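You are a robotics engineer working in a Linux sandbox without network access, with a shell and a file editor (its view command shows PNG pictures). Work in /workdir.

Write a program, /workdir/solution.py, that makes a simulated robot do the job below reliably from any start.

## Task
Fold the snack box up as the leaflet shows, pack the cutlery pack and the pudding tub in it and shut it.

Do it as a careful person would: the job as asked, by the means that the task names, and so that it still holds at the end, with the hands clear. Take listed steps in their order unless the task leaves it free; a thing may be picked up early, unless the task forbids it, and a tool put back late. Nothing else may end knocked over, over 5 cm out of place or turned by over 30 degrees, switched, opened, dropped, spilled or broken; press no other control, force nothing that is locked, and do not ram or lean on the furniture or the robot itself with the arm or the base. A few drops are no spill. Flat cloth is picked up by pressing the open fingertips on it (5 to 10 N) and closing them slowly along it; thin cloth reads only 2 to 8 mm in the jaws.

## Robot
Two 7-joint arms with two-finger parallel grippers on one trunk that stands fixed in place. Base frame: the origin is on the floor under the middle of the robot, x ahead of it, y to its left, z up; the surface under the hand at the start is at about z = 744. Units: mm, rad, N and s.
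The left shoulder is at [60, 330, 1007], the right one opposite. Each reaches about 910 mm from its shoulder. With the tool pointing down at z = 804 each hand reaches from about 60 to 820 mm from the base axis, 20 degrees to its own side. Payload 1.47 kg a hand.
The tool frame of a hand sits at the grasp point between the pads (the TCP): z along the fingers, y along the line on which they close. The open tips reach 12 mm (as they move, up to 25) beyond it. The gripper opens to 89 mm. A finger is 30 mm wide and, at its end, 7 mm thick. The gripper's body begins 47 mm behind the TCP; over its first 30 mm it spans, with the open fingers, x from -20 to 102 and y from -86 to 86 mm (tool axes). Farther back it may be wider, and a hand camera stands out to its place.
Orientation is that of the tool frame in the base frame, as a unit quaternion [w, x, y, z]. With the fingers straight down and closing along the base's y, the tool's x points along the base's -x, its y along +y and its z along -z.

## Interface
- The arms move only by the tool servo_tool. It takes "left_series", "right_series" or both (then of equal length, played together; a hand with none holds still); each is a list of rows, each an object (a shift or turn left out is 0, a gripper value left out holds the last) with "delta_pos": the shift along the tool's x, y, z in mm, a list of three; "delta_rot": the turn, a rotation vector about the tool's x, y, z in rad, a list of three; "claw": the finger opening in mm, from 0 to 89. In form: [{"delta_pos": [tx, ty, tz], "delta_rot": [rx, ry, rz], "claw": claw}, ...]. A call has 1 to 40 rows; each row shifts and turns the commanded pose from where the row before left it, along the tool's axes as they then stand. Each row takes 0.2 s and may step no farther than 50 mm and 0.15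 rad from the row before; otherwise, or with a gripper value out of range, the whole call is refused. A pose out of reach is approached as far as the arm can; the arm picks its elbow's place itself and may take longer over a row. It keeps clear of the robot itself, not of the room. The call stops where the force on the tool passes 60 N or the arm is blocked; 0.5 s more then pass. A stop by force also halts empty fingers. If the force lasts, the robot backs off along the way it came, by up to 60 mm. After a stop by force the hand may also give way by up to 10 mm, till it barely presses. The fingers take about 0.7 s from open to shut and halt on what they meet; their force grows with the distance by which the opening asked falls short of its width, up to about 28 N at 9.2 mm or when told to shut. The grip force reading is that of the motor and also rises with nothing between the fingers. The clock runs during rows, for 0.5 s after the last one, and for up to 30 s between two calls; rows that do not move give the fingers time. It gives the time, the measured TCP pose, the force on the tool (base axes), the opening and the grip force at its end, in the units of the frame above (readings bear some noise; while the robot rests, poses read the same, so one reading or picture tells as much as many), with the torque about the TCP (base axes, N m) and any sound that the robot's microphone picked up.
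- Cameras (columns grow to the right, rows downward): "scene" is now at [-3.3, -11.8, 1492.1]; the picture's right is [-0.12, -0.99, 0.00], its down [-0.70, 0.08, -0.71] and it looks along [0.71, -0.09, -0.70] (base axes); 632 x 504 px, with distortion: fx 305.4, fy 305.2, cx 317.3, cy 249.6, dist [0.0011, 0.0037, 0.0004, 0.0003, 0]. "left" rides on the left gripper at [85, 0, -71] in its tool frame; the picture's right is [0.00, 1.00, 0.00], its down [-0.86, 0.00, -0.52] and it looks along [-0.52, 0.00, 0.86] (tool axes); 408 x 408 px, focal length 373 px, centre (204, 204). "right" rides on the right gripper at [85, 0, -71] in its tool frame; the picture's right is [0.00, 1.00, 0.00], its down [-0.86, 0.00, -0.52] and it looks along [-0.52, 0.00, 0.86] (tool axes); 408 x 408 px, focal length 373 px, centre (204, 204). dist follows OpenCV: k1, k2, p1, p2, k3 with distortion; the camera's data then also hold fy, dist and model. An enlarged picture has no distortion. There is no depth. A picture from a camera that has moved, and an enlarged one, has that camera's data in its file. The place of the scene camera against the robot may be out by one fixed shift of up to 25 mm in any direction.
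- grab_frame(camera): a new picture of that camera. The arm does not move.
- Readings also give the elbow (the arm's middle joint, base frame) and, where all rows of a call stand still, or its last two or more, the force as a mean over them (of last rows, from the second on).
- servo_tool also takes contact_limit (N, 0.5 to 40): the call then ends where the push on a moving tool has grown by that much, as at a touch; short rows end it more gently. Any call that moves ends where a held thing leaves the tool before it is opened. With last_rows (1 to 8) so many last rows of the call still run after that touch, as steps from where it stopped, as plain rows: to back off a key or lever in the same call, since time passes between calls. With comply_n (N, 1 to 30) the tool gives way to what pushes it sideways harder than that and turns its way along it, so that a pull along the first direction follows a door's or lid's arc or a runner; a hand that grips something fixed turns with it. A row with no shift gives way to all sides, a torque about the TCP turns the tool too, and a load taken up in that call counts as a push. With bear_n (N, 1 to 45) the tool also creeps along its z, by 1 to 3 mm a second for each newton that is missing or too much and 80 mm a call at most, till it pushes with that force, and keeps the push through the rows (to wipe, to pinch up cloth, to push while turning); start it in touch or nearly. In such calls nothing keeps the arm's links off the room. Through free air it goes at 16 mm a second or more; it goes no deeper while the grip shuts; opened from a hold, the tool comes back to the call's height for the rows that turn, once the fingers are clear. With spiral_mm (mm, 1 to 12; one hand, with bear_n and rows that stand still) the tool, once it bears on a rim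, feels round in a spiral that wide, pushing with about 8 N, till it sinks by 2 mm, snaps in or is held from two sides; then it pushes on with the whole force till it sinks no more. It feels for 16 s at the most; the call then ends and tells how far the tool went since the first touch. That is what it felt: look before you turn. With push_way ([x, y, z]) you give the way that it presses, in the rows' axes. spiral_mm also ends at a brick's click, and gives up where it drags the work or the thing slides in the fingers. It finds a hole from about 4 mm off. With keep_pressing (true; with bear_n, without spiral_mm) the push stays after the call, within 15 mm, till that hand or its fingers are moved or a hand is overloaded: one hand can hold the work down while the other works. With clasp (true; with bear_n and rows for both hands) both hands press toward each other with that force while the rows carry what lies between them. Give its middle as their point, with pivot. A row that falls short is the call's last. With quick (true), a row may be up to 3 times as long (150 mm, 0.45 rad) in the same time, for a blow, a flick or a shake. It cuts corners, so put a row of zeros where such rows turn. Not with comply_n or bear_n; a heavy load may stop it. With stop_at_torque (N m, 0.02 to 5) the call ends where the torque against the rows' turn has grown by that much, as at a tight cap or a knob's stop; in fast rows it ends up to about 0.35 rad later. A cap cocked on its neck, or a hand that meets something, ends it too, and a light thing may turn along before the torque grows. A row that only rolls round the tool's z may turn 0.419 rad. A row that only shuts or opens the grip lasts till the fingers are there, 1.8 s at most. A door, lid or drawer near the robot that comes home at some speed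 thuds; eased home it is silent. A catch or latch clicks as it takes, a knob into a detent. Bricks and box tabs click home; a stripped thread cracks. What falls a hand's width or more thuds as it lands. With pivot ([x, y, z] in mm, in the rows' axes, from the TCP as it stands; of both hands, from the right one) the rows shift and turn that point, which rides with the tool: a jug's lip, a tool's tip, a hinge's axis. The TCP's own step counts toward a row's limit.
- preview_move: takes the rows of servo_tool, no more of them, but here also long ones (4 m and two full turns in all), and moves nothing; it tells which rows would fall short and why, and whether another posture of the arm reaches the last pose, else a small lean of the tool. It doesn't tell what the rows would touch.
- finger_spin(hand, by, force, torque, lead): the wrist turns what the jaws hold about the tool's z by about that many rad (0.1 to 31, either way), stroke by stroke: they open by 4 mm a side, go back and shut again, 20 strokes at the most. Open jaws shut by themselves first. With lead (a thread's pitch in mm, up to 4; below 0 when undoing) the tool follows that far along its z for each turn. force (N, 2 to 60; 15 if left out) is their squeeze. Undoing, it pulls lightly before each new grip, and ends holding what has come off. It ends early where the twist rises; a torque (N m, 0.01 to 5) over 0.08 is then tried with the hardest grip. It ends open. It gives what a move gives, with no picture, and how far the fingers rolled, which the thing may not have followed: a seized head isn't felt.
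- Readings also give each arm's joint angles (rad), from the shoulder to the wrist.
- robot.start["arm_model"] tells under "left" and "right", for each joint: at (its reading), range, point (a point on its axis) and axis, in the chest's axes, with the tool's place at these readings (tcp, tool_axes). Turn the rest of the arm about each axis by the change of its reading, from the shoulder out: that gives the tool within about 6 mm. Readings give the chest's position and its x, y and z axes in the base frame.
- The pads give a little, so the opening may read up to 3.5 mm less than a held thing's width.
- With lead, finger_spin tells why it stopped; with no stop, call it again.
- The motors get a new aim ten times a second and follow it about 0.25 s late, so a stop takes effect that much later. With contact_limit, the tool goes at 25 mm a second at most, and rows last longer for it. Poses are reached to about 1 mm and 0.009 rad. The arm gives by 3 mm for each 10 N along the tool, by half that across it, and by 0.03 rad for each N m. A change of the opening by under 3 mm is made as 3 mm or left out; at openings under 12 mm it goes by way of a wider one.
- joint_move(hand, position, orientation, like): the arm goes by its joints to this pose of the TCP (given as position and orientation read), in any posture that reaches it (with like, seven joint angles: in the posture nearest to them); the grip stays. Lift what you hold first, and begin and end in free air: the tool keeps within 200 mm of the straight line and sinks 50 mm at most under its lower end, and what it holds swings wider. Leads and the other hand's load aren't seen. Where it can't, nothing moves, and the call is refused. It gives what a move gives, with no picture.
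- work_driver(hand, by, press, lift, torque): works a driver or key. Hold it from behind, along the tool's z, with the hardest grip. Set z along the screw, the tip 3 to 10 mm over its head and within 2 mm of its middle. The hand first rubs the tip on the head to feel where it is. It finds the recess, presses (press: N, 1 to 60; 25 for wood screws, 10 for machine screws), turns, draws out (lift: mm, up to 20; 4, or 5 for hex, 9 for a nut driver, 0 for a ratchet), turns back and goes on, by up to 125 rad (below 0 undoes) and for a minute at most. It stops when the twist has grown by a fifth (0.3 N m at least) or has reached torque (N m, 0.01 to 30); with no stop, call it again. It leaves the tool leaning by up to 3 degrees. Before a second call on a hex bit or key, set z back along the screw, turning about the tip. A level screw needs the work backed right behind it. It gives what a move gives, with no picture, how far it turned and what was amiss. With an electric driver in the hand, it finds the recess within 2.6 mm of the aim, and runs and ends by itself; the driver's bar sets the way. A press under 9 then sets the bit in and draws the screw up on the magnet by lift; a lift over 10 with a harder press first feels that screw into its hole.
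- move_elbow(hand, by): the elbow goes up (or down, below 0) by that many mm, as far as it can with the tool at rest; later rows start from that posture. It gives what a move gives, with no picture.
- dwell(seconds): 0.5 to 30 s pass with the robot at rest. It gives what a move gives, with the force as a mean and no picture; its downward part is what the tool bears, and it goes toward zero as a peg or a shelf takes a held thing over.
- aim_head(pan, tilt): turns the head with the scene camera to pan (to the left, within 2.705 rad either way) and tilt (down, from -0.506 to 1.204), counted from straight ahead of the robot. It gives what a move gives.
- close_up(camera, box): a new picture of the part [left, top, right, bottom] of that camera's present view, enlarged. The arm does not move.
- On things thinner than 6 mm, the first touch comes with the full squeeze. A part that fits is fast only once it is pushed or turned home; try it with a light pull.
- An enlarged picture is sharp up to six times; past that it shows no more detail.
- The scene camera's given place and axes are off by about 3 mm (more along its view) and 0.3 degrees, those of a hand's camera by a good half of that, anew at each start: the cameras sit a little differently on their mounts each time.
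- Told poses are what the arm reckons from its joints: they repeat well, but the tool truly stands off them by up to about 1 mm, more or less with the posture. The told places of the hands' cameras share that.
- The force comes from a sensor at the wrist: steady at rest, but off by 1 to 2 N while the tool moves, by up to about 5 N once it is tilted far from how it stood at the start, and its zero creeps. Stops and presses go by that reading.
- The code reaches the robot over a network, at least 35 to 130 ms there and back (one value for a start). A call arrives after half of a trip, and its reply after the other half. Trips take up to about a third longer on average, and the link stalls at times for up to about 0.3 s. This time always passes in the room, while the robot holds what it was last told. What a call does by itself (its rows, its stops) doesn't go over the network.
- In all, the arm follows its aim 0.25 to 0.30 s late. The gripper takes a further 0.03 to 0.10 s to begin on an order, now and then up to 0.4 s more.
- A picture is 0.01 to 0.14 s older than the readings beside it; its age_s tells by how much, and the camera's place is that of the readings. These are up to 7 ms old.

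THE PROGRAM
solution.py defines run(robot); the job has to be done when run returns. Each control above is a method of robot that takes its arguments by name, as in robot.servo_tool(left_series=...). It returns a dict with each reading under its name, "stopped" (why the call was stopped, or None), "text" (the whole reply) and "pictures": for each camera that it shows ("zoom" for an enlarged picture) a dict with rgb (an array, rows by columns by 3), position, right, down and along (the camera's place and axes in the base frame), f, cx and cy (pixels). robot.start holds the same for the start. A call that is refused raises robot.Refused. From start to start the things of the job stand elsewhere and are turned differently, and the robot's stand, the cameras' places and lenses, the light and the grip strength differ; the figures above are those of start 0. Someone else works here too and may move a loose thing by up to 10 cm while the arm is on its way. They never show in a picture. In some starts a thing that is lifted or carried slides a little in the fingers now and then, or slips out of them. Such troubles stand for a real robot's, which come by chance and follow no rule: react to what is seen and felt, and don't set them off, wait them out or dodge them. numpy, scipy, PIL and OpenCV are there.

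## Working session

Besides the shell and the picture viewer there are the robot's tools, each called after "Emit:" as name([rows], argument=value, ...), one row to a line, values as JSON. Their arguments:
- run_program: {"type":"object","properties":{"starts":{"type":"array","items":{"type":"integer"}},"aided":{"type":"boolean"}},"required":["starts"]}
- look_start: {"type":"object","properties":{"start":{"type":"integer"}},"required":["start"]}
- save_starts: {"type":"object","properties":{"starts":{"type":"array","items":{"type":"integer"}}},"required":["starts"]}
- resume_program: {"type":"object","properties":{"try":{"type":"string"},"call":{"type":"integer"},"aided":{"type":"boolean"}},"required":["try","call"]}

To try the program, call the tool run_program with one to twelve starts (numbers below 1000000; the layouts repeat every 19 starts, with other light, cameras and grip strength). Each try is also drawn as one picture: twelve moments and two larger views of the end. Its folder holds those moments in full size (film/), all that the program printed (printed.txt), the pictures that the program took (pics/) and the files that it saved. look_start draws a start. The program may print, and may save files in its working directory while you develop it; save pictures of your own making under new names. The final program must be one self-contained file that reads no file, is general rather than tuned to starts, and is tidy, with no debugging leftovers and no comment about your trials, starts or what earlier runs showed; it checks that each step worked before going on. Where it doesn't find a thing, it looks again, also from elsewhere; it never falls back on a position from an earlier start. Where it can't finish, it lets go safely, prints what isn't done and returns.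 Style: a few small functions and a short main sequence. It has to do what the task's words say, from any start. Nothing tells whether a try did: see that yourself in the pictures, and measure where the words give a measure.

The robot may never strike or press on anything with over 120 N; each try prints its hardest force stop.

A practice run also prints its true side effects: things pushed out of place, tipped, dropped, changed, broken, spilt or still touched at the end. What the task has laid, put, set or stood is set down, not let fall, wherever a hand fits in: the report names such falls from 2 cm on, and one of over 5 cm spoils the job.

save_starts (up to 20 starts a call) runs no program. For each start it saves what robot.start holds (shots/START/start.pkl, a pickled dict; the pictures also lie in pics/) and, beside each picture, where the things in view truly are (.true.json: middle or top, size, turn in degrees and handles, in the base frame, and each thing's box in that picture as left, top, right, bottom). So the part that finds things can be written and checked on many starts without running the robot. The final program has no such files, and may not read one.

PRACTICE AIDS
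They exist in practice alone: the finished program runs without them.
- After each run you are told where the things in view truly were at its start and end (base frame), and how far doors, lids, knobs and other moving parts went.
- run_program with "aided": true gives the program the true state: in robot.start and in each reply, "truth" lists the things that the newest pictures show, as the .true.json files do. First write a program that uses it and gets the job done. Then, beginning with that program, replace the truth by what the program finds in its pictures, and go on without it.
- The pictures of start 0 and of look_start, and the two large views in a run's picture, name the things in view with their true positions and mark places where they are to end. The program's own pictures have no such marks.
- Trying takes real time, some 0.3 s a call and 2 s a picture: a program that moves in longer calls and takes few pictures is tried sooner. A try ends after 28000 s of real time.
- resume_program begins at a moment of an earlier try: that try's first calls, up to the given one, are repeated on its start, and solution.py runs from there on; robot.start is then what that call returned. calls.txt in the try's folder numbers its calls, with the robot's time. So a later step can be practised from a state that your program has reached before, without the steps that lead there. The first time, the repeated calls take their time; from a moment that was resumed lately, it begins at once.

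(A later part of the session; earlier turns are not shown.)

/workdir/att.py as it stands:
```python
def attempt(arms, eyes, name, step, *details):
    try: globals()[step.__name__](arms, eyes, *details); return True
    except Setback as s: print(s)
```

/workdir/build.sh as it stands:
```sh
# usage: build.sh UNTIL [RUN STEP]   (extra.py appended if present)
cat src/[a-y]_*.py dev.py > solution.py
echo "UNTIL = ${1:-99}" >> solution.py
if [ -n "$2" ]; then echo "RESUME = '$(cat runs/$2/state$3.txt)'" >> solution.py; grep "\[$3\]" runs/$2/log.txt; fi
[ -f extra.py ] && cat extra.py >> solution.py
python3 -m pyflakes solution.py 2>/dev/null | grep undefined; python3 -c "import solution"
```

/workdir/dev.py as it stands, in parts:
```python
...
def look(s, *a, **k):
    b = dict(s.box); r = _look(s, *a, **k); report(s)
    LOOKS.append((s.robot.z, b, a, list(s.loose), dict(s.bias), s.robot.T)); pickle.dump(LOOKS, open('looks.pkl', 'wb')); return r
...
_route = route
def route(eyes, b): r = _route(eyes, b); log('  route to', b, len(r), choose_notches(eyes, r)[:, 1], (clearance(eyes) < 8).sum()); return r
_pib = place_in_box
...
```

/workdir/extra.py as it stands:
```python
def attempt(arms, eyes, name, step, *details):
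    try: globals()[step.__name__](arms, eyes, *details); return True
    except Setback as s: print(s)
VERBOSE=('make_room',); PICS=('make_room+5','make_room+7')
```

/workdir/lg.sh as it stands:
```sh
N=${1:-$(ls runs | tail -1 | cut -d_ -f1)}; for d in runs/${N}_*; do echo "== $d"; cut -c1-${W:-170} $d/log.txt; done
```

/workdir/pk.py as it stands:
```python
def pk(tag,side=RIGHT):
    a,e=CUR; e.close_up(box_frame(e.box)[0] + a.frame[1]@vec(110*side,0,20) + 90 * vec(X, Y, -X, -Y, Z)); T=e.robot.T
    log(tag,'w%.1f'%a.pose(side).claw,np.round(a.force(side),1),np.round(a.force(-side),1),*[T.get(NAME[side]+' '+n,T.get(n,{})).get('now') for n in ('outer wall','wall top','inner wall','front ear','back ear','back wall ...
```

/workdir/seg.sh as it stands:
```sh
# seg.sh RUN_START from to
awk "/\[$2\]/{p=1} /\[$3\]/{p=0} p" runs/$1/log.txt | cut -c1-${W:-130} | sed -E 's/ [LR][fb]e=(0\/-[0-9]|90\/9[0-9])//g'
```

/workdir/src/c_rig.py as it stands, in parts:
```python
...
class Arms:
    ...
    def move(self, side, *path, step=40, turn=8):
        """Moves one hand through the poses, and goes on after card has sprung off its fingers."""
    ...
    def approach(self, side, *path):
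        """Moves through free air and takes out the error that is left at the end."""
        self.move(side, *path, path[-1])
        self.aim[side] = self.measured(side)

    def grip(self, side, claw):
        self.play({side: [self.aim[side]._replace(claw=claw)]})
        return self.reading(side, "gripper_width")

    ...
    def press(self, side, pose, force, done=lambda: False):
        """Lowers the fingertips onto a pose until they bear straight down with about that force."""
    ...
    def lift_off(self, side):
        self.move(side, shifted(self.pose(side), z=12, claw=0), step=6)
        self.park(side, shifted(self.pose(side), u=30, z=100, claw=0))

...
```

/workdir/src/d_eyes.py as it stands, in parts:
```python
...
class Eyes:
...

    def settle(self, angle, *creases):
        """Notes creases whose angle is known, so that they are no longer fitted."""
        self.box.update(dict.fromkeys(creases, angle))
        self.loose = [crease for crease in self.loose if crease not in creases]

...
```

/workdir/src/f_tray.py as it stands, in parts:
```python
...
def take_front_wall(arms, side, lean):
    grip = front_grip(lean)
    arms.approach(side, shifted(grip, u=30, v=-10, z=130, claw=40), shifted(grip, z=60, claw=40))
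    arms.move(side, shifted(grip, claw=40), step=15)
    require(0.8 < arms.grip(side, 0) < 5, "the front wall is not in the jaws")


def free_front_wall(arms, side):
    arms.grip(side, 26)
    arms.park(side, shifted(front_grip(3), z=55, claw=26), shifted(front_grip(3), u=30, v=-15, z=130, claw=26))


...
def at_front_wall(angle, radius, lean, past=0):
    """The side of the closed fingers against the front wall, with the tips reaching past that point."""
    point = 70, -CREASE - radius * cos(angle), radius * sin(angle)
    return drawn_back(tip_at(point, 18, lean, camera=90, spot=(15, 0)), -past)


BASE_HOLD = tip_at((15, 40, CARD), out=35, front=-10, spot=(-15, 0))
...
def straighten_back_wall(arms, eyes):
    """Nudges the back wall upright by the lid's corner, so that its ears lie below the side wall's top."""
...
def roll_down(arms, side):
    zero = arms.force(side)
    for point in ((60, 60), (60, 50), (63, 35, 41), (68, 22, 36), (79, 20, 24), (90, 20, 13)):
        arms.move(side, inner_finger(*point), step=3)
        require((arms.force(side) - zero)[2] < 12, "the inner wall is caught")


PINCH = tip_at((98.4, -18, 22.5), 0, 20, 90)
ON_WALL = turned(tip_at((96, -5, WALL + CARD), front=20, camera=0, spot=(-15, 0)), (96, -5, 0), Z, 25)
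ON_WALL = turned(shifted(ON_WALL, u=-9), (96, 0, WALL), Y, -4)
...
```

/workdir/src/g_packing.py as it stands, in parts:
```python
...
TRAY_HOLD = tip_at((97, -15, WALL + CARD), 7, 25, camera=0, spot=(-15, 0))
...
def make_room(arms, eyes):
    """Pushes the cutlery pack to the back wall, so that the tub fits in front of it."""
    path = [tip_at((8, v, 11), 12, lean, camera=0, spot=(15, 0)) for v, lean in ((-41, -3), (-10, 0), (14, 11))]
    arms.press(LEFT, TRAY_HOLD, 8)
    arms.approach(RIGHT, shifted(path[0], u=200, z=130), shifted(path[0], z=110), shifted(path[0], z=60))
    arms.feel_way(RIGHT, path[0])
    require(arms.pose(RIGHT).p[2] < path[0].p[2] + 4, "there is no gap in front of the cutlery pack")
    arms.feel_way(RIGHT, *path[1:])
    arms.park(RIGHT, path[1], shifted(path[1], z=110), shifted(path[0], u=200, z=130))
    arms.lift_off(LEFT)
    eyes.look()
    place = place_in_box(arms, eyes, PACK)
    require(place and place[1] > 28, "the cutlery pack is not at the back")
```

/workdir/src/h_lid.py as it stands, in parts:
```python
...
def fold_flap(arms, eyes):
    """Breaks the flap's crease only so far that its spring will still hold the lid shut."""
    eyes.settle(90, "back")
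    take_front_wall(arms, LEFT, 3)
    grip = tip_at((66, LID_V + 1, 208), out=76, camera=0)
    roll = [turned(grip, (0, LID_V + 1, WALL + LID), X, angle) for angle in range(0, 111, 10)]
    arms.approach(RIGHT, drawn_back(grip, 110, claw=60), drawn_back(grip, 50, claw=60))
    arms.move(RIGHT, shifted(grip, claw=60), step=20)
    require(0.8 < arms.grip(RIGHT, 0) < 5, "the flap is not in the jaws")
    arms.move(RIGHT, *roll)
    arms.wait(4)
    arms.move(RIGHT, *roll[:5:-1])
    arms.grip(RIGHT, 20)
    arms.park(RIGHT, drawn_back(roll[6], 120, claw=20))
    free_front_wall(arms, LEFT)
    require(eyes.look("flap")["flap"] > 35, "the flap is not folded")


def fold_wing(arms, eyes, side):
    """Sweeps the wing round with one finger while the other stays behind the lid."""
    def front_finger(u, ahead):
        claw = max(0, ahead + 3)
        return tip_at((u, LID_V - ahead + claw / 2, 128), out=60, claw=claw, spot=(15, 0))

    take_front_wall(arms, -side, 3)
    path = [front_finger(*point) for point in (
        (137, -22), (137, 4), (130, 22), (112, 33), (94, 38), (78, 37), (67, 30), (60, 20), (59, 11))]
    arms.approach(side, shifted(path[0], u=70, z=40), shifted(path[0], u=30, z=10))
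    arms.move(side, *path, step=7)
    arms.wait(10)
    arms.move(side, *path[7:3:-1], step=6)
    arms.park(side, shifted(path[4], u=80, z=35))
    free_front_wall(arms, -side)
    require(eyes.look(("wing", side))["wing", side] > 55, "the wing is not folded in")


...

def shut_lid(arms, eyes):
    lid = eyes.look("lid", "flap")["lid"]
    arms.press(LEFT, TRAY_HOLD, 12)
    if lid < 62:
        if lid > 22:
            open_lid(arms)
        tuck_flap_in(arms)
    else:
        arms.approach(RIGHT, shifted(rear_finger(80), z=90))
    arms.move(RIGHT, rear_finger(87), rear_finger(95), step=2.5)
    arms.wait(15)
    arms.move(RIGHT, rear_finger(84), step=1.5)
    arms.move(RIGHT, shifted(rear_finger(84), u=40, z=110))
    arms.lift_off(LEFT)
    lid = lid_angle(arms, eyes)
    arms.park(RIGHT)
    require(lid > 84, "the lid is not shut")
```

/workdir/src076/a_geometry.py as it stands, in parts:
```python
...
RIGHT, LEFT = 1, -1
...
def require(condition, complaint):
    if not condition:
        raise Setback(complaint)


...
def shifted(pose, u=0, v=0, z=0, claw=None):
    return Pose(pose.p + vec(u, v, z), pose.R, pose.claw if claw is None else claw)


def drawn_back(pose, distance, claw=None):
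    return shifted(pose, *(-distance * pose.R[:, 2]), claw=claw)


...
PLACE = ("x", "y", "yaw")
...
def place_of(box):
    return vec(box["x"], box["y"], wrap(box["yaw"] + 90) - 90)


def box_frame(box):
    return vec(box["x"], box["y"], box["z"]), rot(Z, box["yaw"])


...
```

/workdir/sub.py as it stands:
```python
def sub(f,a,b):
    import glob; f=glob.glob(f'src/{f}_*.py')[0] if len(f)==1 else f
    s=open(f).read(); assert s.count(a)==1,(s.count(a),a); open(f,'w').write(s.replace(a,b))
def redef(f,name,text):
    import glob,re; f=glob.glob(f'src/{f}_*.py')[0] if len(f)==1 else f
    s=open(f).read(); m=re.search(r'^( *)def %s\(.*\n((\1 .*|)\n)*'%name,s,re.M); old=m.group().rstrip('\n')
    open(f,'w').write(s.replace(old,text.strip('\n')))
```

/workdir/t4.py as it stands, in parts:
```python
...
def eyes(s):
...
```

Emit:
resume_program(try="098_start23", call=270, aided=true)

```text
start 23: the program ran to its end; ended at 639 s after 19 calls; force stops 0; side effects: none; picture: runs/100_start23/film.png
truly, at the start (base frame, mm): snack box middle [521.0, -176.0, 735.0], turned -95.0 degrees; cutlery pack middle [557.0, 112.0, 750.0], turned -25.0 degrees; snack box inside top [525.0, -177.0, 736.0], turned -95.0 degrees; pudding tub middle [692.0, 136.0, 760.0], turned -113.0 degrees; snack box left inner wall middle [539.0, 21.0, 735.0], turned to 0.0 degrees (shut 90.0, open 0.0); white kitchen board middle [605.0, 135.0, 738.0], turned -113.0 degrees; snack box left wall top middle [536.0, -12.0, 735.0], turned to 0.0 degrees (shut 90.0, open 0.0); snack box left front ear middle [445.0, -44.0, 735.0], turned to -0.0 degrees (shut 90.0, open 0.0); snack box left outer wall middle [533.0, -45.0, 735.0], turned to -0.0 degrees (shut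 90.0, open 0.0); snack box front wall middle [432.0, -168.0, 735.0], turned to 0.0 degrees (shut 90.0, open 0.0); snack box right front ear middle [421.0, -292.0, 735.0], turned to -0.0 degrees (shut 90.0, open 0.0); snack box left back ear middle [620.0, -61.0, 735.0], turned to 0.0 degrees (shut 90.0, open 0.0); snack box right outer wall middle [508.0, -308.0, 735.0], turned to -0.0 degrees (shut 90.0, open 0.0); snack box right wall top middle [505.0, -341.0, 735.0], turned to 0.0 degrees (shut 90.0, open 0.0); snack box right inner wall middle [502.0, -373.0, 735.0], turned to 0.0 degrees (shut 90.0, open 0.0); snack box back wall middle [610.0, -185.0, 735.0], turned to -0.0 degrees (shut 90.0, open 0.0)
truly, at the end (base frame, mm): snack box middle [502.0, -204.0, 735.0], turned -100.0 degrees; cutlery pack middle [536.0, -209.0, 744.0], turned -98.0 degrees; snack box inside top [506.0, -205.0, 736.0], turned -100.0 degrees; pudding tub middle [692.0, 136.0, 760.0], turned -113.0 degrees; snack box left lid wing middle [581.0, -100.0, 856.0], turned to 0.5 degrees (shut 90.0, open 0.0); snack box right lid wing middle [541.0, -328.0, 856.0], turned to 1.3 degrees (shut 90.0, open 0.0); white kitchen board middle [605.0, 135.0, 738.0], turned -113.0 degrees; snack box left wall top middle [519.0, -107.0, 797.0], turned to 88.7 degrees (shut 90.0, open 0.0); snack box right wall top middle [486.0, -301.0, 797.0], turned to 88.8 degrees (shut 90.0, open 0.0); snack box left outer wall middle [519.0, -104.0, 766.0], turned to 89.6 degrees (shut 90.0, open 0.0); snack box left front ear middle [487.0, -101.0, 764.0], turned to 89.5 degrees (shut 90.0, open 0.0); snack box right outer wall middle [485.0, -303.0, 766.0], turned to 89.6 degrees (shut 90.0, open 0.0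); snack box left inner wall middle [519.0, -109.0, 767.0], turned to 91.0 degrees (shut 90.0, open 0.0); snack box right inner wall middle [486.0, -298.0, 767.0], turned to 90.5 degrees (shut 90.0, open 0.0); snack box tuck flap middle [562.0, -214.0, 940.0], turned to 0.2 degrees (shut 90.0, open 0.0); snack box lid middle [561.0, -214.0, 854.0], turned to 0.1 degrees (shut 90.0, open 0.0)
truly, parts that move: snack box left inner wall turns from 90 (shut) to 0 (open) degrees: 0 at the start, 0 to 91 on the way, 91 at the end; snack box left wall top turns from 90 (shut) to 0 (open) degrees: 0 at the start, 0 to 88.7 on the way, 88.7 at the end; snack box left front ear turns from 90 (shut) to 0 (open) degrees: -0 at the start, -0 to 89.8 on the way, 89.5 at the end; snack box left outer wall turns from 90 (shut) to 0 (open) degrees: -0 at the start, -0 to 90.2 on the way, 89.6 at the end; snack box front wall turns from 90 (shut) to 0 (open) degrees: 0 at the start, 0 to 90.1 on the way, 90.1 at the end; snack box right front ear turns from 90 (shut) to 0 (open) degrees: -0 at the start, -0 to 89.5 on the way, 89.5 at the end; snack box left back ear turns from 90 (shut) to 0 (open) degrees: 0 at the start, 0 to 0 on the way, 0 at the end; snack box right outer wall turns from 90 (shut) to 0 (open) degrees: -0 at the start, -0 to 89.6 on the way, 89.6 at the end
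```

```bash
cd /workdir && sh lg.sh
```

```text
== runs/100_start23
#270 t=0 [13] make room for the tub
   #271 +3 l@110.9,-14.6,77.0 w0.0/23N r F0.3,0.2,-0.3 l F-0.0,0.4,0.0 front=89 back=89 Rt=89 Ri=90 Rfe=90 Lo=90 Lt=88 Li=91 Lfe=90
   #272 +3 l@112.6,-14.2,65.0 w0.0/23N r F0.3,0.4,-0.3 l F0.6,0.6,0.1
   #273 +3 l@112.0,-13.0,63.9 w0.0/23N r F0.2,0.3,-0.2 l F-0.4,0.3,3.5
   #274 +3 l@111.4,-13.1,63.2 w0.0/23N r F0.3,0.4,-0.3 l F0.8,-0.7,5.3
   #275 +3 l@111.8,-12.9,63.3 w0.0/22N r F0.3,0.4,-0.3 l F0.3,-0.4,6.7
   #276 +3 l@111.8,-12.9,63.4 w0.0/23N r F0.2,0.4,-0.3 l F0.6,-0.5,6.8
   #277 +3 l@111.4,-12.9,63.1 w0.0/22N r F0.2,0.3,-0.3 l F0.5,-0.3,7.3
   #278 +4 r@-7.5,-40.8,75.2 w0.0/22N r F0.4,0.7,-0.5 l F0.9,-0.9,7.7 Ro=90
   #279 +5 r@-7.1,-40.7,14.4 w0.0/22N r F-0.4,0.1,0.6 l F0.8,-0.3,7.7
   #281 +7 r@-6.6,13.0,14.0 w0.0/23N r F0.4,0.2,-0.6 l F0.4,-0.3,7.2
   #283 +8 r@289.7,-40.1,200.4 w30.1/0N r F0.3,0.8,-0.2 l F0.6,-1.1,7.7
   #284 +8 r F0.1,0.4,-0.5 l F0.4,-0.2,7.0
   #285 +9 l@111.4,-13.7,75.7 w0.0/23N r F0.2,0.4,-0.4 l F0.2,-0.0,-0.3
   #286 +9 l@291.6,-40.3,198.9 w30.1/0N r F0.1,0.2,-0.2 l F0.2,-0.3,-0.4
   #287 +9 r F-0.2,0.2,-0.3 l F0.4,0.2,0.1
  box 502 -204 -99.9 err -0.2 0.0 -0.2 z0.1 back=90
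  in box [-0. 33.] [-1. 35. 10.] 2
END #289 t=639
```

```bash
cd /workdir && sh seg.sh 096_start13 10 12; grep -h "lock_tabs\|heard" runs/09[68]_*/log.txt | cut -c1-120 | sort | awk '{$1="";print}' | sort | uniq -c
```

```text
#197 t=488 [10] lock the right wall
  back 90.4 88.7
  stop#217 lock_tabs+3 stopped in row 1 (right hand): the force on the tool passed its limit at 60 N (the reading
!! stopped in row 1 (right hand): the force on the to
  box 509 -280 -98.2 err -0.0 1.8 0.4 z-1.3 back=87 Ro=89/89 Rt=55/81 Ri=55/90 Rw=0/5 Lo=43/42
  back 90.2 88.5
  heard#256 lock_tabs+13 CC [5, 0]
  box 510 -280 -97.8 err 0.3 1.5 0.4 z-1.3 back=88 Rw=0/6 Lo=43/42
#263 t=640 [11] lock the left wall
  heard#289 lock_tabs+13 CC [1, 4]
  box 511 -280 -97.7 err 1.0 1.2 0.4 z-1.3 back=90 Rw=0/6
      1  lock_tabs+13 CC [-1, 6]
      4  lock_tabs+13 CC [0, 3]
      1  lock_tabs+13 CC [1, 3]
      1  lock_tabs+13 CC [1, 4]
      1  lock_tabs+13 CC [1, 5]
      1  lock_tabs+13 CC [1, 8]
      1  lock_tabs+13 CC [2, 1]
      1  lock_tabs+13 CC [2, 3]
      1  lock_tabs+13 CC [3, 0]
      5  lock_tabs+13 CC [4, 0]
      1  lock_tabs+13 CC [5, -1]
      1  lock_tabs+13 CC [5, 0]
      1  lock_tabs+3 stopped in row 1 (right hand): the force on the tool passed its limit at 60 N (the reading
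      1  lock_tabs+8 CC [4, 0]
      1  lock_tabs+8 stopped in row 2 (right hand): the force on the tool passed its limit at 64 N (the reading
      1  shut_lid+2 CC [0, 6]
      1  stand_up_again+6 CC [21, 0]
```

```bash
cd /workdir && cat att.py pk.py - > extra.py <<'E'
def lock_tabs(arms, side):
    clicks = arms.clicks
    pk('rolled',side)
    arms.move(side, PINCH, step=1); pk('pinch',side)
    for _ in range(6):
        w=arms.grip(side, 0); pk('grip',side)
        if w < 7.5:
            break
        arms.grip(side, 18)
    arms.grip(side, 9); pk('9',side)
    arms.grip(side, 30); pk('30',side)
    arms.move(side, drawn_back(PINCH, 90, claw=30), step=15); pk('out',side)
    arms.move(side, shifted(ON_WALL, u=70, v=-50, z=90))
    arms.press(side, ON_WALL, 25, done=lambda: arms.clicks > clicks); pk('pressed',side)
    arms.lift_off(side); pk('off',side)
    require(arms.clicks > clicks, "the tabs did not click")
E
sh build.sh 11 098_start29 10
```

```text
#179 t=459 [10] lock the right wall
```

Emit:
resume_program(try="098_start29", call=179, aided=true)

```text
start 29: the program ran to its end; ended at 595 s after 87 calls; force stops 0; side effects: none; picture: runs/101_start29/film.png
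truly, at the start (base frame, mm): snack box middle [490.0, -201.0, 739.0], turned -92.0 degrees; cutlery pack middle [656.0, 57.0, 755.0], turned 11.0 degrees; snack box inside top [494.0, -201.0, 740.0], turned -92.0 degrees; pudding tub middle [751.0, 156.0, 764.0], turned -77.0 degrees; snack box right outer wall middle [484.0, -333.0, 739.0], turned to -0.0 degrees (shut 90.0, open 0.0); snack box right front ear middle [397.0, -321.0, 739.0], turned to -0.0 degrees (shut 90.0, open 0.0); snack box right wall top middle [483.0, -366.0, 739.0], turned to -0.0 degrees (shut 90.0, open 0.0); snack box front wall middle [401.0, -197.0, 739.0], turned to 0.0 degrees (shut 90.0, open 0.0); snack box right back ear middle [572.0, -329.0, 739.0], turned to 0.0 degrees (shut 90.0, open 0.0); snack box right inner wall middle [481.0, -399.0, 739.0], turned to 0.0 degrees (shut 90.0, open 0.0); snack box back wall middle [579.0, -205.0, 739.0], turned to -0.0 degrees (shut 90.0, open 0.0); snack box left front ear middle [407.0, -73.0, 739.0], turned to -0.0 degrees (shut 90.0, open 0.0); snack box left outer wall middle [496.0, -69.0, 739.0], turned to -0.0 degrees (shut 90.0, open 0.0); snack box right lid wing middle [664.0, -324.0, 739.0], turned to 0.0 degrees (shut 90.0, open 0.0); snack box lid middle [668.0, -209.0, 739.0], turned to 0.0 degrees (shut 90.0, open 0.0); snack box left back ear middle [583.0, -80.0, 739.0], turned to 0.0 degrees (shut 90.0, open 0.0)
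truly, at the end (base frame, mm): snack box middle [461.0, -189.0, 739.0], turned -95.0 degrees; cutlery pack middle [656.0, 57.0, 755.0], turned 11.0 degrees; snack box inside top [465.0, -190.0, 740.0], turned -95.0 degrees; pudding tub middle [751.0, 156.0, 764.0], turned -77.0 degrees; snack box right lid wing middle [511.0, -310.0, 860.0], turned to 1.3 degrees (shut 90.0, open 0.0); snack box left lid wing middle [530.0, -79.0, 860.0], turned to 0.3 degrees (shut 90.0, open 0.0); snack box right wall top middle [453.0, -288.0, 801.0], turned to 88.5 degrees (shut 90.0, open 0.0); snack box left wall top middle [469.0, -91.0, 801.0], turned to 88.2 degrees (shut 90.0, open 0.0); snack box right outer wall middle [453.0, -290.0, 770.0], turned to 89.6 degrees (shut 90.0, open 0.0); snack box right inner wall middle [454.0, -285.0, 771.0], turned to 90.8 degrees (shut 90.0, open 0.0); snack box left front ear middle [436.0, -89.0, 769.0], turned to 89.5 degrees (shut 90.0, open 0.0); snack box left outer wall middle [469.0, -89.0, 770.0], turned to 89.6 degrees (shut 90.0, open 0.0); snack box left inner wall middle [469.0, -94.0, 771.0], turned to 91.1 degrees (shut 90.0, open 0.0); snack box left back ear middle [502.0, -94.0, 769.0], turned to 89.5 degrees (shut 90.0, open 0.0); snack box tuck flap middle [522.0, -194.0, 944.0], turned to 0.3 degrees (shut 90.0, open 0.0); white kitchen board middle [681.0, 104.0, 742.0], turned -77.0 degrees
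truly, parts that move: snack box right outer wall turns from 90 (shut) to 0 (open) degrees: -0 at the start, -0 to 90.4 on the way, 89.6 at the end; snack box right front ear turns from 90 (shut) to 0 (open) degrees: -0 at the start, -24 to 164 on the way, 89.5 at the end; snack box right wall top turns from 90 (shut) to 0 (open) degrees: -0 at the start, -0 to 103.8 on the way, 88.5 at the end; snack box front wall turns from 90 (shut) to 0 (open) degrees: 0 at the start, 0 to 147.8 on the way, 88.6 at the end; snack box right back ear turns from 90 (shut) to 0 (open) degrees: 0 at the start, -18.7 to 150.6 on the way, 89.5 at the end; snack box right inner wall turns from 90 (shut) to 0 (open) degrees: 0 at the start, 0 to 106.5 on the way, 90.8 at the end; snack box back wall turns from 90 (shut) to 0 (open) degrees: -0 at the start, -0 to 93.7 on the way, 89 at the end; snack box left front ear turns from 90 (shut) to 0 (open) degrees: -0 at the start, -24 to 153.5 on the way, 89.5 at the end
```

```bash
cd /workdir && sh lg.sh
```

```text
== runs/101_start29
#179 t=0 [10] lock the right wall
  back 90.0 88.9
rolled w17.6 [-3.2  0.1  0.7] [-3.6  0.2 -0.3] 89.3 92.4 74.5 89.5 89.5 88.7 87.4 [ 1.2 -2.1  0.3]
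pinch w12.8 [-3.1 -0.3  0.4] [-3.2  0.7 -0.3] 89.3 79.3 93.4 89.5 89.5 88.7 87.0 [ 2.1 -2.5  0.3]
grip w12.0 [-2.9 -0.3 -0.2] [-3.   0.3 -0.2] 89.4 78.2 95.4 89.5 89.5 88.7 87.0 [ 2.1 -2.1  0.3]
grip w7.2 [ 0.5 -0.1  0. ] [-0.5  0.4  0.2] 89.9 73.8 106.4 89.6 89.6 None 87.0 [ 2.1 -0.7  0.4]
9 w8.8 [-0.2  0.5  0. ] [-0.1 -0.4 -0.3] 89.6 82.1 97.2 89.5 89.5 None 87.0 [ 1.8 -0.6  0.6]
30 w29.6 [ 0.2  0.3 -0.1] [-0.  -0.3 -0.3] 89.6 82.7 96.6 89.5 89.5 None 87.0 [ 1.8 -0.6  0.6]
out w30.0 [ 0.4  0.3 -0.1] [-0.2  0.1 -0.2] 89.6 83.5 95.8 89.5 None 88.5 87.1 [ 1.9 -0.7  0.6]
  heard#216 lock_tabs+13 CC [3, 0]
pressed w0.0 [-0.1 -1.2  3.2] [-0.2  0.1 -0.1] 89.6 88.5 90.8 89.5 89.5 None 87.1 [ 2.1 -0.7  0.4]
off w30.0 [-0.1  0.3 -0.2] [ 0.2 -0.1  0. ] None 88.5 90.8 89.5 None 88.5 87.2 [ 1.9 -0.6  0.6]
  box 462 -189 -94.5 err 1.1 0.1 -0.3 z0.3 back=90 Lo=43/42
#225 t=537 [11] lock the left wall
rolled w16.8 [-4.3  0.  -0.4] [-4.4  0.1  0. ] 89.3 91.2 76.4 89.5 89.5 None 87.6 [-0.4  2.4  0.3]
pinch w13.2 [-3.5 -0.3 -1.3] [-4.   0.5  0.9] 89.3 80.8 91.2 89.5 89.5 None 87.7 [0.1 1.8 0. ]
grip w12.8 [-3.2 -0.3 -1.2] [-4.2  0.7  0.8] 89.3 80.2 92.3 89.5 89.5 None 87.7 [0.3 1.8 0. ]
grip w7.2 [-2.7 -0.1 -0.2] [-2.8  0.2  1.6] 89.8 73.5 106.8 89.5 89.5 None 88.2 [-0.4  0.9  0.3]
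9 w8.8 [-1.7 -0.4 -1.3] [-1.7  0.6  0.9] 89.7 78.8 101.5 89.5 89.5 None 88.2 [-0.4  0.7  0.2]
30 w30.0 [ 0.5 -0.1 -0.2] [-0.2 -0.   1.3] 89.6 81.3 97.9 89.5 89.5 None 88.2 [-0.7 -0.4 -0. ]
out w30.0 [ 0.2  0.1 -0.3] [-0.   0.4  0.3] 89.6 82.5 96.8 89.5 None 88.5 88.2 [-0.5 -0.4  0. ]
  heard#256 lock_tabs+13 CC [0, 8]
pressed w0.0 [ 0.7 -1.6  8.3] [-0.8  1.  -0.2] 90.4 88.2 91.1 90.1 90.1 None 87.2 [-0.7 -0.2  0. ]
off w30.0 [-0.1 -0.3  0.2] [ 0.5 -0.2  1.6] None 88.2 91.1 89.5 None 89.0 88.3 [-0.8 -0.1  0. ]
  box 462 -190 -94.5 err 1.2 -0.4 0.0 z0.3 back=90
END #266 t=594
```

```bash
cd /workdir && python3 - <<'E'
from sub import *
redef('f','lock_tabs','''
def pinch_wall(arms, side):
    """Pinches the double wall flat and eases off, so that its tabs drop into their slots."""
    arms.move(side, shifted(PINCH, claw=13), step=1)
    for _ in range(7):
        if arms.grip(side, 0) < 7.5:
            break
        arms.grip(side, 18)
    arms.grip(side, 9)
    arms.grip(side, 30)
    arms.move(side, drawn_back(PINCH, 90, claw=30), step=15)


def press_tabs_home(arms, side):
    arms.move(side, shifted(ON_WALL, u=70, v=-50, z=90))
    arms.press(side, ON_WALL, 25, done=lambda: arms.clicks)
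    arms.lift_off(side)
    require(arms.clicks, "the tabs did not click")
''')
redef('f','roll_side','''
def roll_side(arms, eyes, side):
    take_front_wall(arms, -side, 3)
    if side == RIGHT:
        straighten_back_wall(arms, eyes)
    (stand_up_again if eyes.box["inner", side] else stand_up)(arms, side)
    roll_down(arms, side)
    eyes.settle(55, ("top", side), ("inner", side))
    pinch_wall(arms, side)
    press_tabs_home(arms, side)
    free_front_wall(arms, -side)
    arms.clicks, eyes.box["back"] = 0, 88
    eyes.settle(90, "front", ("outer", side), ("top", side), ("inner", side))
    eyes.look()
''')
E
cat att.py pk.py - > extra.py <<'E'
VERBOSE=('fold_wing','take_front_wall','free_front_wall')
PICS=tuple(f'{f}+{k}' for f in VERBOSE for k in range(20))
E
sh build.sh 17 098_start37 16
```

```text
#350 t=756 [16] fold the right wing
```

Emit:
resume_program(try="098_start37", call=350, aided=true)

```text
start 37: the program ran to its end; ended at 842 s after 52 calls; force stops 0; side effects: none; picture: runs/102_start37/film.png
truly, at the start (base frame, mm): snack box middle [558.0, -193.0, 742.0], turned -101.0 degrees; cutlery pack middle [705.0, 44.0, 759.0], turned -7.0 degrees; snack box inside top [562.0, -194.0, 743.0], turned -101.0 degrees; pudding tub middle [826.0, 109.0, 768.0], turned -95.0 degrees; snack box right front ear middle [448.0, -298.0, 742.0], turned to -0.0 degrees (shut 90.0, open 0.0); snack box right outer wall middle [533.0, -322.0, 742.0], turned to 0.0 degrees (shut 90.0, open 0.0); snack box right wall top middle [527.0, -355.0, 742.0], turned to -0.0 degrees (shut 90.0, open 0.0); snack box right inner wall middle [520.0, -387.0, 742.0], turned to -0.0 degrees (shut 90.0, open 0.0); snack box front wall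 middle [470.0, -176.0, 742.0], turned to -0.0 degrees (shut 90.0, open 0.0); snack box left inner wall middle [595.0, 2.0, 742.0], turned to -0.1 degrees (shut 90.0, open 0.0); snack box left front ear middle [495.0, -54.0, 742.0], turned to 0.0 degrees (shut 90.0, open 0.0); snack box right back ear middle [621.0, -332.0, 742.0], turned to 0.0 degrees (shut 90.0, open 0.0); snack box left wall top middle [589.0, -30.0, 742.0], turned to -0.2 degrees (shut 90.0, open 0.0); snack box left outer wall middle [583.0, -63.0, 742.0], turned to 0.1 degrees (shut 90.0, open 0.0); snack box back wall middle [646.0, -210.0, 742.0], turned to 0.0 degrees (shut 90.0, open 0.0); white kitchen board middle [743.0, 81.0, 746.0], turned -95.0 degrees
truly, at the end (base frame, mm): snack box middle [539.0, -235.0, 742.0], turned -98.0 degrees; cutlery pack middle [578.0, -241.0, 751.0], turned -98.0 degrees; snack box inside top [543.0, -235.0, 743.0], turned -98.0 degrees; pudding tub middle [533.0, -234.0, 761.0], turned -83.0 degrees; snack box left lid wing middle [589.0, -151.0, 864.0], turned to 95.7 degrees (shut 90.0, open 0.0); snack box right lid wing middle [563.0, -330.0, 864.0], turned to 94.7 degrees (shut 90.0, open 0.0); snack box left wall top middle [554.0, -137.0, 804.0], turned to 88.4 degrees (shut 90.0, open 0.0); snack box right wall top middle [525.0, -333.0, 804.0], turned to 88.5 degrees (shut 90.0, open 0.0); snack box left front ear middle [521.0, -132.0, 772.0], turned to 89.5 degrees (shut 90.0, open 0.0); snack box left outer wall middle [554.0, -135.0, 773.0], turned to 89.6 degrees (shut 90.0, open 0.0); snack box right outer wall middle [525.0, -335.0, 773.0], turned to 89.6 degrees (shut 90.0, open 0.0); snack box left inner wall middle [553.0, -140.0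, 774.0], turned to 91.0 degrees (shut 90.0, open 0.0); snack box right inner wall middle [525.0, -330.0, 774.0], turned to 90.8 degrees (shut 90.0, open 0.0); white kitchen board middle [722.0, 62.0, 745.0], turned -91.0 degrees; snack box left back ear middle [586.0, -142.0, 772.0], turned to 89.5 degrees (shut 90.0, open 0.0); snack box tuck flap middle [577.0, -240.0, 933.0], turned to 61.2 degrees (shut 90.0, open 0.0)
truly, parts that move: snack box right front ear turns from 90 (shut) to 0 (open) degrees: -0 at the start, -19.1 to 157.8 on the way, 89.5 at the end; snack box right outer wall turns from 90 (shut) to 0 (open) degrees: 0 at the start, 0 to 90.4 on the way, 89.6 at the end; snack box right wall top turns from 90 (shut) to 0 (open) degrees: -0 at the start, -0 to 103.6 on the way, 88.5 at the end; snack box right inner wall turns from 90 (shut) to 0 (open) degrees: -0 at the start, -0 to 106.5 on the way, 90.8 at the end; snack box front wall turns from 90 (shut) to 0 (open) degrees: -0 at the start, -0 to 146.1 on the way, 89 at the end; snack box left inner wall turns from 90 (shut) to 0 (open) degrees: -0.1 at the start, -0.9 to 106.8 on the way, 91 at the end; snack box left front ear turns from 90 (shut) to 0 (open) degrees: 0 at the start, -19.1 to 162.7 on the way, 89.5 at the end; snack box right back ear turns from 90 (shut) to 0 (open) degrees: 0 at the start, -20.1 to 151.9 on the way, 89.5 at the end
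```

```bash
cd /workdir && sh lg.sh
```

```text
== runs/102_start37
#350 t=0 [16] fold the right wing
   #351 +2 l@41.8,-58.7,81.1 w40.0/0N r F0.0,-0.3,0.8 l F0.2,0.1,0.4 front=89 back=89 flap=61 Rt=88 Rfe=90 Lo=90 Lt=88 Li=91 Lfe=90 Lbe=90
   #353 +3 l@41.7,-60.3,20.1 w40.0/0N r F0.1,-0.5,0.9 l F-0.3,0.5,0.7 Ri=91
   #355 +4 l@42.0,-60.6,19.2 w2.0/24N r F0.1,-0.4,0.7 l F0.3,-0.2,1.0
   #357 +9 r@174.5,83.0,124.6 w0.0/23N r F-0.3,-0.8,0.9 l F-0.1,0.2,0.5 Rbe=90
   #359 +10 r@66.4,57.0,114.9 w14.0/0N r F1.2,-1.1,0.2 l F0.9,1.4,0.2 lid=-3 Ro=90 Rw=159
   #361 +11 r F1.3,-1.0,0.1 l F0.6,0.9,0.2
   #363 +12 r@102.1,43.4,114.7 w39.5/0N r F-0.4,-0.9,0.6 l F-0.8,0.5,0.4 Rw=95
   #365 +13 r@289.2,-39.9,199.3 w29.7/0N r F0.5,-0.7,0.1 l F0.4,0.3,0.4
   #367 +13 r F0.3,0.0,0.0 l F0.4,0.4,0.1
   #369 +1 l@41.7,-60.6,18.8 w26.0/0N r F0.2,-0.1,0.0 l F-0.1,0.3,-0.1
   #371 +2 l@290.2,-40.8,200.7 w30.0/0N r F-0.1,-0.3,0.3 l F0.1,0.6,0.0
   #373 +2 r F-0.1,-0.2,0.5 l F-0.1,0.5,-0.3
  box 539 -236 -98.2 err 3.7 -1.3 0.6 z-0.1 flap=101 Rw=94/95
#376 t=799 [17] fold the left wing
   #377 +2 r@42.1,-59.9,79.7 w39.5/0N r F0.2,-0.5,1.0 l F-0.2,0.1,-0.3 lid=-1
   #379 +3 r@42.9,-59.6,19.8 w39.5/0N r F0.1,-0.3,0.8 l F-0.3,0.3,-0.1
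   #381 +4 r@42.6,-59.8,19.3 w2.0/24N r F0.1,-0.2,0.7 l F-0.2,0.1,-0.1
   #383 +9 l@173.7,82.7,124.0 w0.0/23N r F-0.1,-0.8,0.6 l F-0.4,0.5,0.5
   #385 +10 l@67.0,58.0,115.5 w14.0/1N r F0.9,-0.2,0.3 l F0.4,0.2,0.8 front=87 Lw=160
   #387 +11 r F0.7,-0.2,0.2 l F0.3,0.1,0.8
   #389 +12 l@100.8,44.3,115.2 w40.3/0N r F0.2,-0.7,0.2 l F-0.3,0.2,0.0 Lw=96
   #391 +13 l@290.3,-40.3,199.9 w30.5/0N r F-0.1,-0.9,0.7 l F-0.5,0.3,-0.3
   #393 +13 r F0.0,-0.9,0.8 l F-0.5,0.6,-0.1
   #395 +1 r@42.4,-59.7,18.9 w26.0/0N r F0.1,-0.3,0.7 l F-0.4,0.6,0.0 front=89
   #397 +2 r@290.4,-40.7,199.6 w30.0/0N r F-0.5,-0.5,0.5 l F-0.2,0.3,-0.6
   #399 +2 r F0.0,-0.8,0.7 l F-0.3,0.3,-0.5
  box 542 -236 -98.0 err 3.2 -1.5 0.2 z-0.1 flap=113 Rw=95/95 Lw=90/96
END #402 t=841
```

```bash
cd /workdir && for d in runs/076_* runs/081_* runs/096_* ; do grep -q "\[18\]" $d/log.txt && { echo $d; sh seg.sh $(basename $d) 14 19 | grep -v "^#\|in box"; }; done
```

```text
runs/081_start2
!! the pudding tub is not in the jaws.
  box 506 -176 -100.6 err -0.4 0.3 -0.2 z-0.0 back=90/89
  box 506 -176 -100.6 err -0.4 0.0 0.0 z-0.0 back=90
  box 506 -176 -100.8 err -0.1 0.0 -0.2 z-0.0 flap=48
  box 506 -176 -101.5 err -0.2 -0.5 -0.4 z-0.0 flap=46 Rw=96/96
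  box 504 -177 -102.2 err -0.2 0.1 -0.4 z-0.0 flap=46 Rw=96/96 Lw=100/95
  box 506 -178 -102.2 err 1.1 -0.4 -0.5 z-0.0 lid=0 flap=110 Rw=96/96 Lw=100/95
  lid seen 90 90.8
END #397 t=886
runs/081_start6
  box 507 -170 -98.5 err 0.7 0.9 -0.1 z-0.2 back=90/89
  box 507 -170 -98.6 err 1.0 0.8 -0.0 z-0.2 back=90
  box 508 -171 -98.2 err 0.4 0.2 0.0 z-0.2 flap=60
  box 509 -170 -97.9 err 1.1 0.6 -0.2 z-0.2 flap=46 Rw=97/96
  box 509 -170 -97.9 err 0.7 0.5 -0.2 z-0.2 flap=45 Rw=98/96 Lw=100/95
  box 511 -170 -98.1 err 2.2 0.5 -0.4 z-0.2 lid=0 flap=114 Rw=97/96 Lw=100/95
  lid seen 49.0 55.8
!! the lid is not shut.
  box 507 -170 -97.2 err -1.0 0.3 0.3 z-0.2 Rw=90/95 Lw=90/95
!! the lid is caught.
  box 562 -182 -99.8 err 51.5 -8.9 -5.3 z-0.2 lid=120 flap=4 Rw=90/95 Lw=90/95
  box 511 -172 -94.4 err 1.0 1.3 0.2 z-0.2 lid=20 flap=3 Rw=90/95 Lw=90/95
  lid seen 51.5 55.8
!! the lid is not shut.
GAVE UP
runs/081_start7
  box 477 -307 -98.7 err -1.3 0.7 0.3 z-0.3 back=90/89
  box 477 -307 -98.9 err -1.2 0.9 0.3 z-0.3 back=90
  box 475 -306 -98.5 err -0.4 0.8 0.4 z-0.3 flap=59
  box 474 -305 -98.1 err -1.8 1.0 0.1 z-0.3 flap=62 Rw=97/96
  box 472 -304 -98.1 err -1.7 1.0 0.1 z-0.3 flap=62 Rw=97/96 Lw=80/96
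  lid seen 48.5 55.9
!! the lid is not shut.
  box 472 -304 -97.8 err -2.2 0.5 0.5 z-0.3 Rw=90/96 Lw=90/96
  box 472 -304 -98.1 err -2.2 1.5 0.1 z-0.3 lid=58 flap=49 Rw=90/96 Lw=90/96
  stop#426 tuck_flap_in+9 stopped in row 7 (right hand): the held thing left the tool; the commanded pose is now the
  stop#437 shut_lid+11 stopped in row 6 (right hand): the held thing left the tool; the commanded pose is now the
  lid seen 57.375 57.4
!! the lid is not shut.
  box 502 -311 -96.8 err -2.5 1.2 0.0 z-0.3 Rw=90/96 Lw=90/96
  box 502 -310 -96.7 err -2.5 1.8 0.1 z-0.3 lid=58 flap=2 Rw=90/96 Lw=90/96
!! the lid is caught.
GAVE UP
runs/081_start8
  stop#351 carry_in+3 stopped in row 4 (left hand): the held thing left the tool; the commanded pose is now the 
  box 576 -157 -97.8 err -0.5 0.2 0.2 z-0.9 back=90/89
!! the pudding tub slipped out.
  box 576 -157 -97.8 err -0.5 0.2 0.2 z-0.9 back=90
  box 576 -157 -97.8 err -0.5 0.2 0.2 z-0.9 back=90/89
  box 576 -157 -97.6 err -0.5 0.2 0.4 z-0.9 back=90
  box 576 -156 -96.6 err -0.5 -0.2 0.2 z-0.9 flap=60
  box 576 -155 -96.2 err -0.8 0.4 0.1 z-0.9 flap=48 Rw=95/95
  box 575 -156 -96.2 err -0.8 0.2 0.0 z-0.9 flap=48 Rw=96/95 Lw=100/94
  box 576 -156 -96.2 err 0.0 0.2 0.0 z-0.9 lid=0 flap=49 Rw=96/95 Lw=100/94
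  lid seen 90 91.0
END #466 t=1028
runs/096_start13
  box 509 -278 -97.5 err 0.3 1.3 -0.1 z-1.3 back=89/89
  box 509 -278 -97.6 err 0.2 1.1 -0.1 z-1.3 back=89 Rw=0/6
  box 510 -279 -97.2 err 0.8 0.2 -0.1 z-1.3 flap=90
  box 512 -279 -96.8 err 1.2 0.2 0.3 z-1.3 flap=118 Rw=98/96
  box 514 -278 -97.0 err 1.5 0.8 -0.2 z-1.3 flap=117 Rw=98/95 Lw=90/95
  lid seen 90 91.0
END #432 t=989
runs/096_start16
  box 577 -236 -97.6 err 1.8 -1.2 -0.8 z2.2 back=88/89
  box 577 -236 -97.6 err 2.0 -0.9 -0.8 z2.2 back=88 Rw=0/7
  box 579 -236 -97.9 err 3.2 -0.5 -0.5 z2.2 flap=48 Rw=0/5
  box 582 -237 -98.5 err 2.5 -1.0 -0.5 z2.2 flap=48 Rw=98/96
  box 583 -238 -98.8 err 2.2 -0.6 -0.3 z2.2 flap=48 Rw=97/96 Lw=90/95
  lid seen 90 90.9
END #392 t=914
runs/096_start18
  stop#346 carry_in+4 stopped in row 10 (left hand): the held thing left the tool; the commanded pose is now the
  box 537 -235 -95.5 err -2.7 -0.7 0.8 z-0.1 back=90/90
!! the pudding tub slipped out.
  box 537 -235 -95.5 err -2.8 -0.7 0.7 z-0.1 back=90
  box 537 -235 -95.4 err -3.0 -0.7 0.9 z-0.1 back=90/90
  box 546 -236 -96.9 err -2.5 -1.2 0.5 z-0.1 back=90
  box 544 -234 -96.2 err -2.2 -0.8 0.4 z-0.1 flap=90
  box 542 -233 -95.4 err -1.3 -0.9 0.6 z-0.1 flap=111 Rw=96/94
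  box 541 -233 -94.7 err -0.9 -1.2 0.8 z-0.1 flap=110 Rw=96/94 Lw=90/96
  lid seen 90 91.0
END #461 t=995
```

```bash
cd /workdir && python3 - <<'E'
from sub import *
sub('d','''    def settle(self, angle''','''    def check(self, *creases):
        """Looks at a box that a hand has lined up; a shift within the camera's error is not believed."""
        place = place_of(self.box)
        if (np.abs(place_of(self.look(*creases)) - place) < (5, 5, 1.5)).all():
            self.box.update(zip(PLACE, place))
            self.arms.frame = box_frame(self.box)
        return self.box

    def settle(self, angle''')
sub('h','eyes.look("flap")','eyes.check("flap")')
sub('h','eyes.look(("wing", side))','eyes.check(("wing", side))')
sub('h','eyes.look("lid", "flap")','eyes.check("lid", "flap")')
sub('h','take_front_wall(arms, LEFT, 3)','take_front_wall(arms, LEFT, 1)')
sub('h','take_front_wall(arms, -side, 3)','take_front_wall(arms, -side, 1)')
sub('h','''def shut_lid(arms, eyes):''','''def firm_right_tabs(arms):
    arms.press(RIGHT, TRAY_HOLD, 12)
    arms.lift_off(RIGHT)


def shut_lid(arms, eyes):''')
sub('h','''    arms.press(LEFT, TRAY_HOLD, 12)
''','''    arms.press(LEFT, TRAY_HOLD, 12)
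    firm_right_tabs(arms)
''')
sub('h','''    arms.lift_off(LEFT)
    lid = lid_angle''','''    firm_right_tabs(arms)
    arms.lift_off(LEFT)
    lid = lid_angle''')
E
sh seg.sh 098_start22 0 9;  sh seg.sh 098_start28 0 9; for d in runs/09[68]_*; do echo $d $(sh seg.sh $(basename $d) 2 4 | grep -v "^#" | cut -c1-42 | sed 's/err.*//; s/route to//; s/\] .*/]/' | tr -d '\n'); done
cat att.py pk.py - > extra.py <<'E'
def fold_front_wall(arms, eyes):
    arms.press(RIGHT, BASE_HOLD, 14); pk('hold')
    start = at_front_wall(0, 70, 8, 22)
    path = [at_front_wall(*point) for point in (
        (0, 56.5, 8, 22), (10, 56.5, 9, 21), (22, 56, 10, 20), (35, 55, 12, 17), (55, 51, 15, 8),
        (80, 45, 18), (100, 45, 20), (120, 45, 22), (135, 45, 24), (149, 45, 25))]
    arms.approach(LEFT, shifted(start, u=40, z=110), shifted(start, z=40))
    for k,p in enumerate([start,*path]): arms.move(LEFT, p, step=6); pk(k)
E
sh build.sh 3 098_start22 3
```

```text
#0 t=0 [0] find the blank
#5 t=8 [1] find the table's height
#17 t=36 [2] slide the blank to the table's edge
  box 548 -223 -103.9 err -0.1 0.8 0.1 z0.5
  route to [ 460. -175. -100.] 27 [70. 70.] 0
  box 460 -176 -100.0 err -0.1 0.6 0.3 z-0.5
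#48 t=89 [3] raise the front wall
  box 487 -176 -116.6 err -3.0 0.9 -0.0 z-0.5 front=90/37
#63 t=131 [4] slide the blank within easy reach
  box 487 -176 -116.6 err -3.2 1.0 -0.1 z-0.5 front=84/37
!! the front wall is not in the jaws.
  box 487 -176 -116.6 err -3.0 1.2 -0.1 z-0.5 front=84/27
!! the front wall is not in the jaws.
  box 495 -182 -115.9 err -3.3 0.5 0.2 z-0.5
  box 495 -182 -115.9 err -3.4 1.1 0.0 z-0.5 front=84/27
!! the front wall is not in the jaws.
  bias {'x': -3.0, 'y': -2.6, 'yaw': 0.0, 'z': 12.1}
GAVE UP
#0 t=0 [0] find the blank
#5 t=8 [1] find the table's height
#17 t=38 [2] slide the blank to the table's edge
  box 438 -170 -30.8 err -1.0 0.3 0.1 z0.2
  route to [ 340. -160.  -90.] 52 [70. 70.] 0
  box 314 -166 -81.0 err -1.6 0.6 -0.1 z0.2
  route to [ 340. -160.  -90.] 11 [70. 70.] 0
  box 318 -166 -82.5 err -1.3 0.2 -0.2 z0.2
#62 t=114 [3] raise the front wall
  short#68 fold_front_wall+8 [ 78. -43.  38.] [  70. -143.   29.] [ 0.5  0.4  0.7  2.4 -1.3  0.3  2.5] [ 166.  231. 1267.] [-0.  0
!! the left hand fell short.
  box 319 -168 -82.1 err -2.6 -1.0 -0.1 z0.2
  short#83 fold_front_wall+8 [ 78. -43.  38.] [  72. -144.   30.] [ 0.4  0.4  0.8  2.4 -1.3  0.3  2.5] [ 176.  235. 1264.] [-0.  0
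!! the left hand fell short.
  box 321 -169 -81.7 err -2.6 -1.0 0.3 z0.2
  short#98 fold_front_wall+8 [ 78. -43.  38.] [  71. -145.   30.] [ 0.5  0.4  0.7  2.4 -1.3  0.3  2.5] [ 167.  229. 1266.] [-0.  0
!! the left hand fell short.
GAVE UP
runs/096_start12 box 619 -158 -179.6 [ 502. -175. -100.] box 512 -174 -102.4 box 515 -174 -105.1
runs/096_start13 box 570 -303 -168.3 [ 424. -265. -100.] box 430 -264 -106.4 [ 424. -265. -100.] box 416 -262 -103.4 box 420 -259 -104.6
runs/096_start14 box 592 -205 -66.0 [ 490. -160. -85.] box 488 -166 -83.5 box 491 -165 -85.2
runs/096_start15 box 567 -64 -82.2 [ 550. -160. -80.] box 550 -154 -80.6 box 553 -154 -81.7
runs/096_start16 box 622 -347 -42.8 [ 544. -295. -75.] box 534 -304 -71.1 box 534 -298 -75.9
runs/096_start17 box 594 -289 -126.8 [ 520. -250. -100.] box 605 -261 -127.6 [ 520. -250. -100.] box 580 -257 -119.0 [ 520. -250. -100.] box 522 -254 -98.7 box 525 -253 -100.0
runs/096_start18 box 559 -192 -100.6 [ 490. -175. -105.] box 449 -128 -125.2 [ 490. -175. -105.] box 493 -178 -107.6 box 498 -176 -115.2
runs/098_start19 box 567 -162 -94.2 [ 508. -130. -110.] box 506 -132 -110.9 box 507 -132 -112.2
runs/098_start20 box 440 -168 -68.3 [ 394. -175. -95.] box 395 -174 -95.2 box 402 -171 -102.1
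runs/098_start22 box 548 -223 -103.9 [ 460. -175. -100.] box 460 -176 -100.0 box 487 -176 -116.6
runs/098_start23 box 521 -177 -95.5 [ 454. -175. -100.] box 454 -173 -99.1 box 456 -172 -102.7
runs/098_start28 box 438 -170 -30.8 [ 340. -160. -90.] box 314 -166 -81.0 [ 340. -160. -90.] box 318 -166 -82.5 short#68 fold_front_wall+8 [ 78. -43. 3!! the left hand fell short. box 319 -168 -82.1 short#83 fold_front_wall+8 [ 78. -43. 3!! the left hand fell short. box 321 -169 -81.7 short#98 fold_front_wall+8 [ 78. -43. 3!! the left hand fell short.GAVE UP
runs/098_start29 box 491 -202 -92.5 [ 394. -175. -100.] box 398 -176 -101.7 box 399 -176 -102.7
runs/098_start31 box 618 -158 -179.4 [ 508. -175. -100.] box 513 -176 -102.4 box 515 -176 -104.1
runs/098_start34 box 568 -63 -82.2 [ 550. -160. -80.] box 553 -162 -78.5 box 556 -159 -83.0
runs/098_start36 box 596 -288 -126.9 [ 526. -250. -100.] box 610 -250 -127.9 [ 526. -250. -100.] box 570 -246 -112.5 [ 526. -250. -100.] box 525 -247 -99.2 box 527 -246 -101.8
runs/098_start37 box 558 -192 -100.9 [ 496. -175. -105.] box 452 -132 -125.2 [ 496. -175. -105.] box 487 -173 -108.0 box 487 -174 -108.6
#48 t=89 [3] raise the front wall
```

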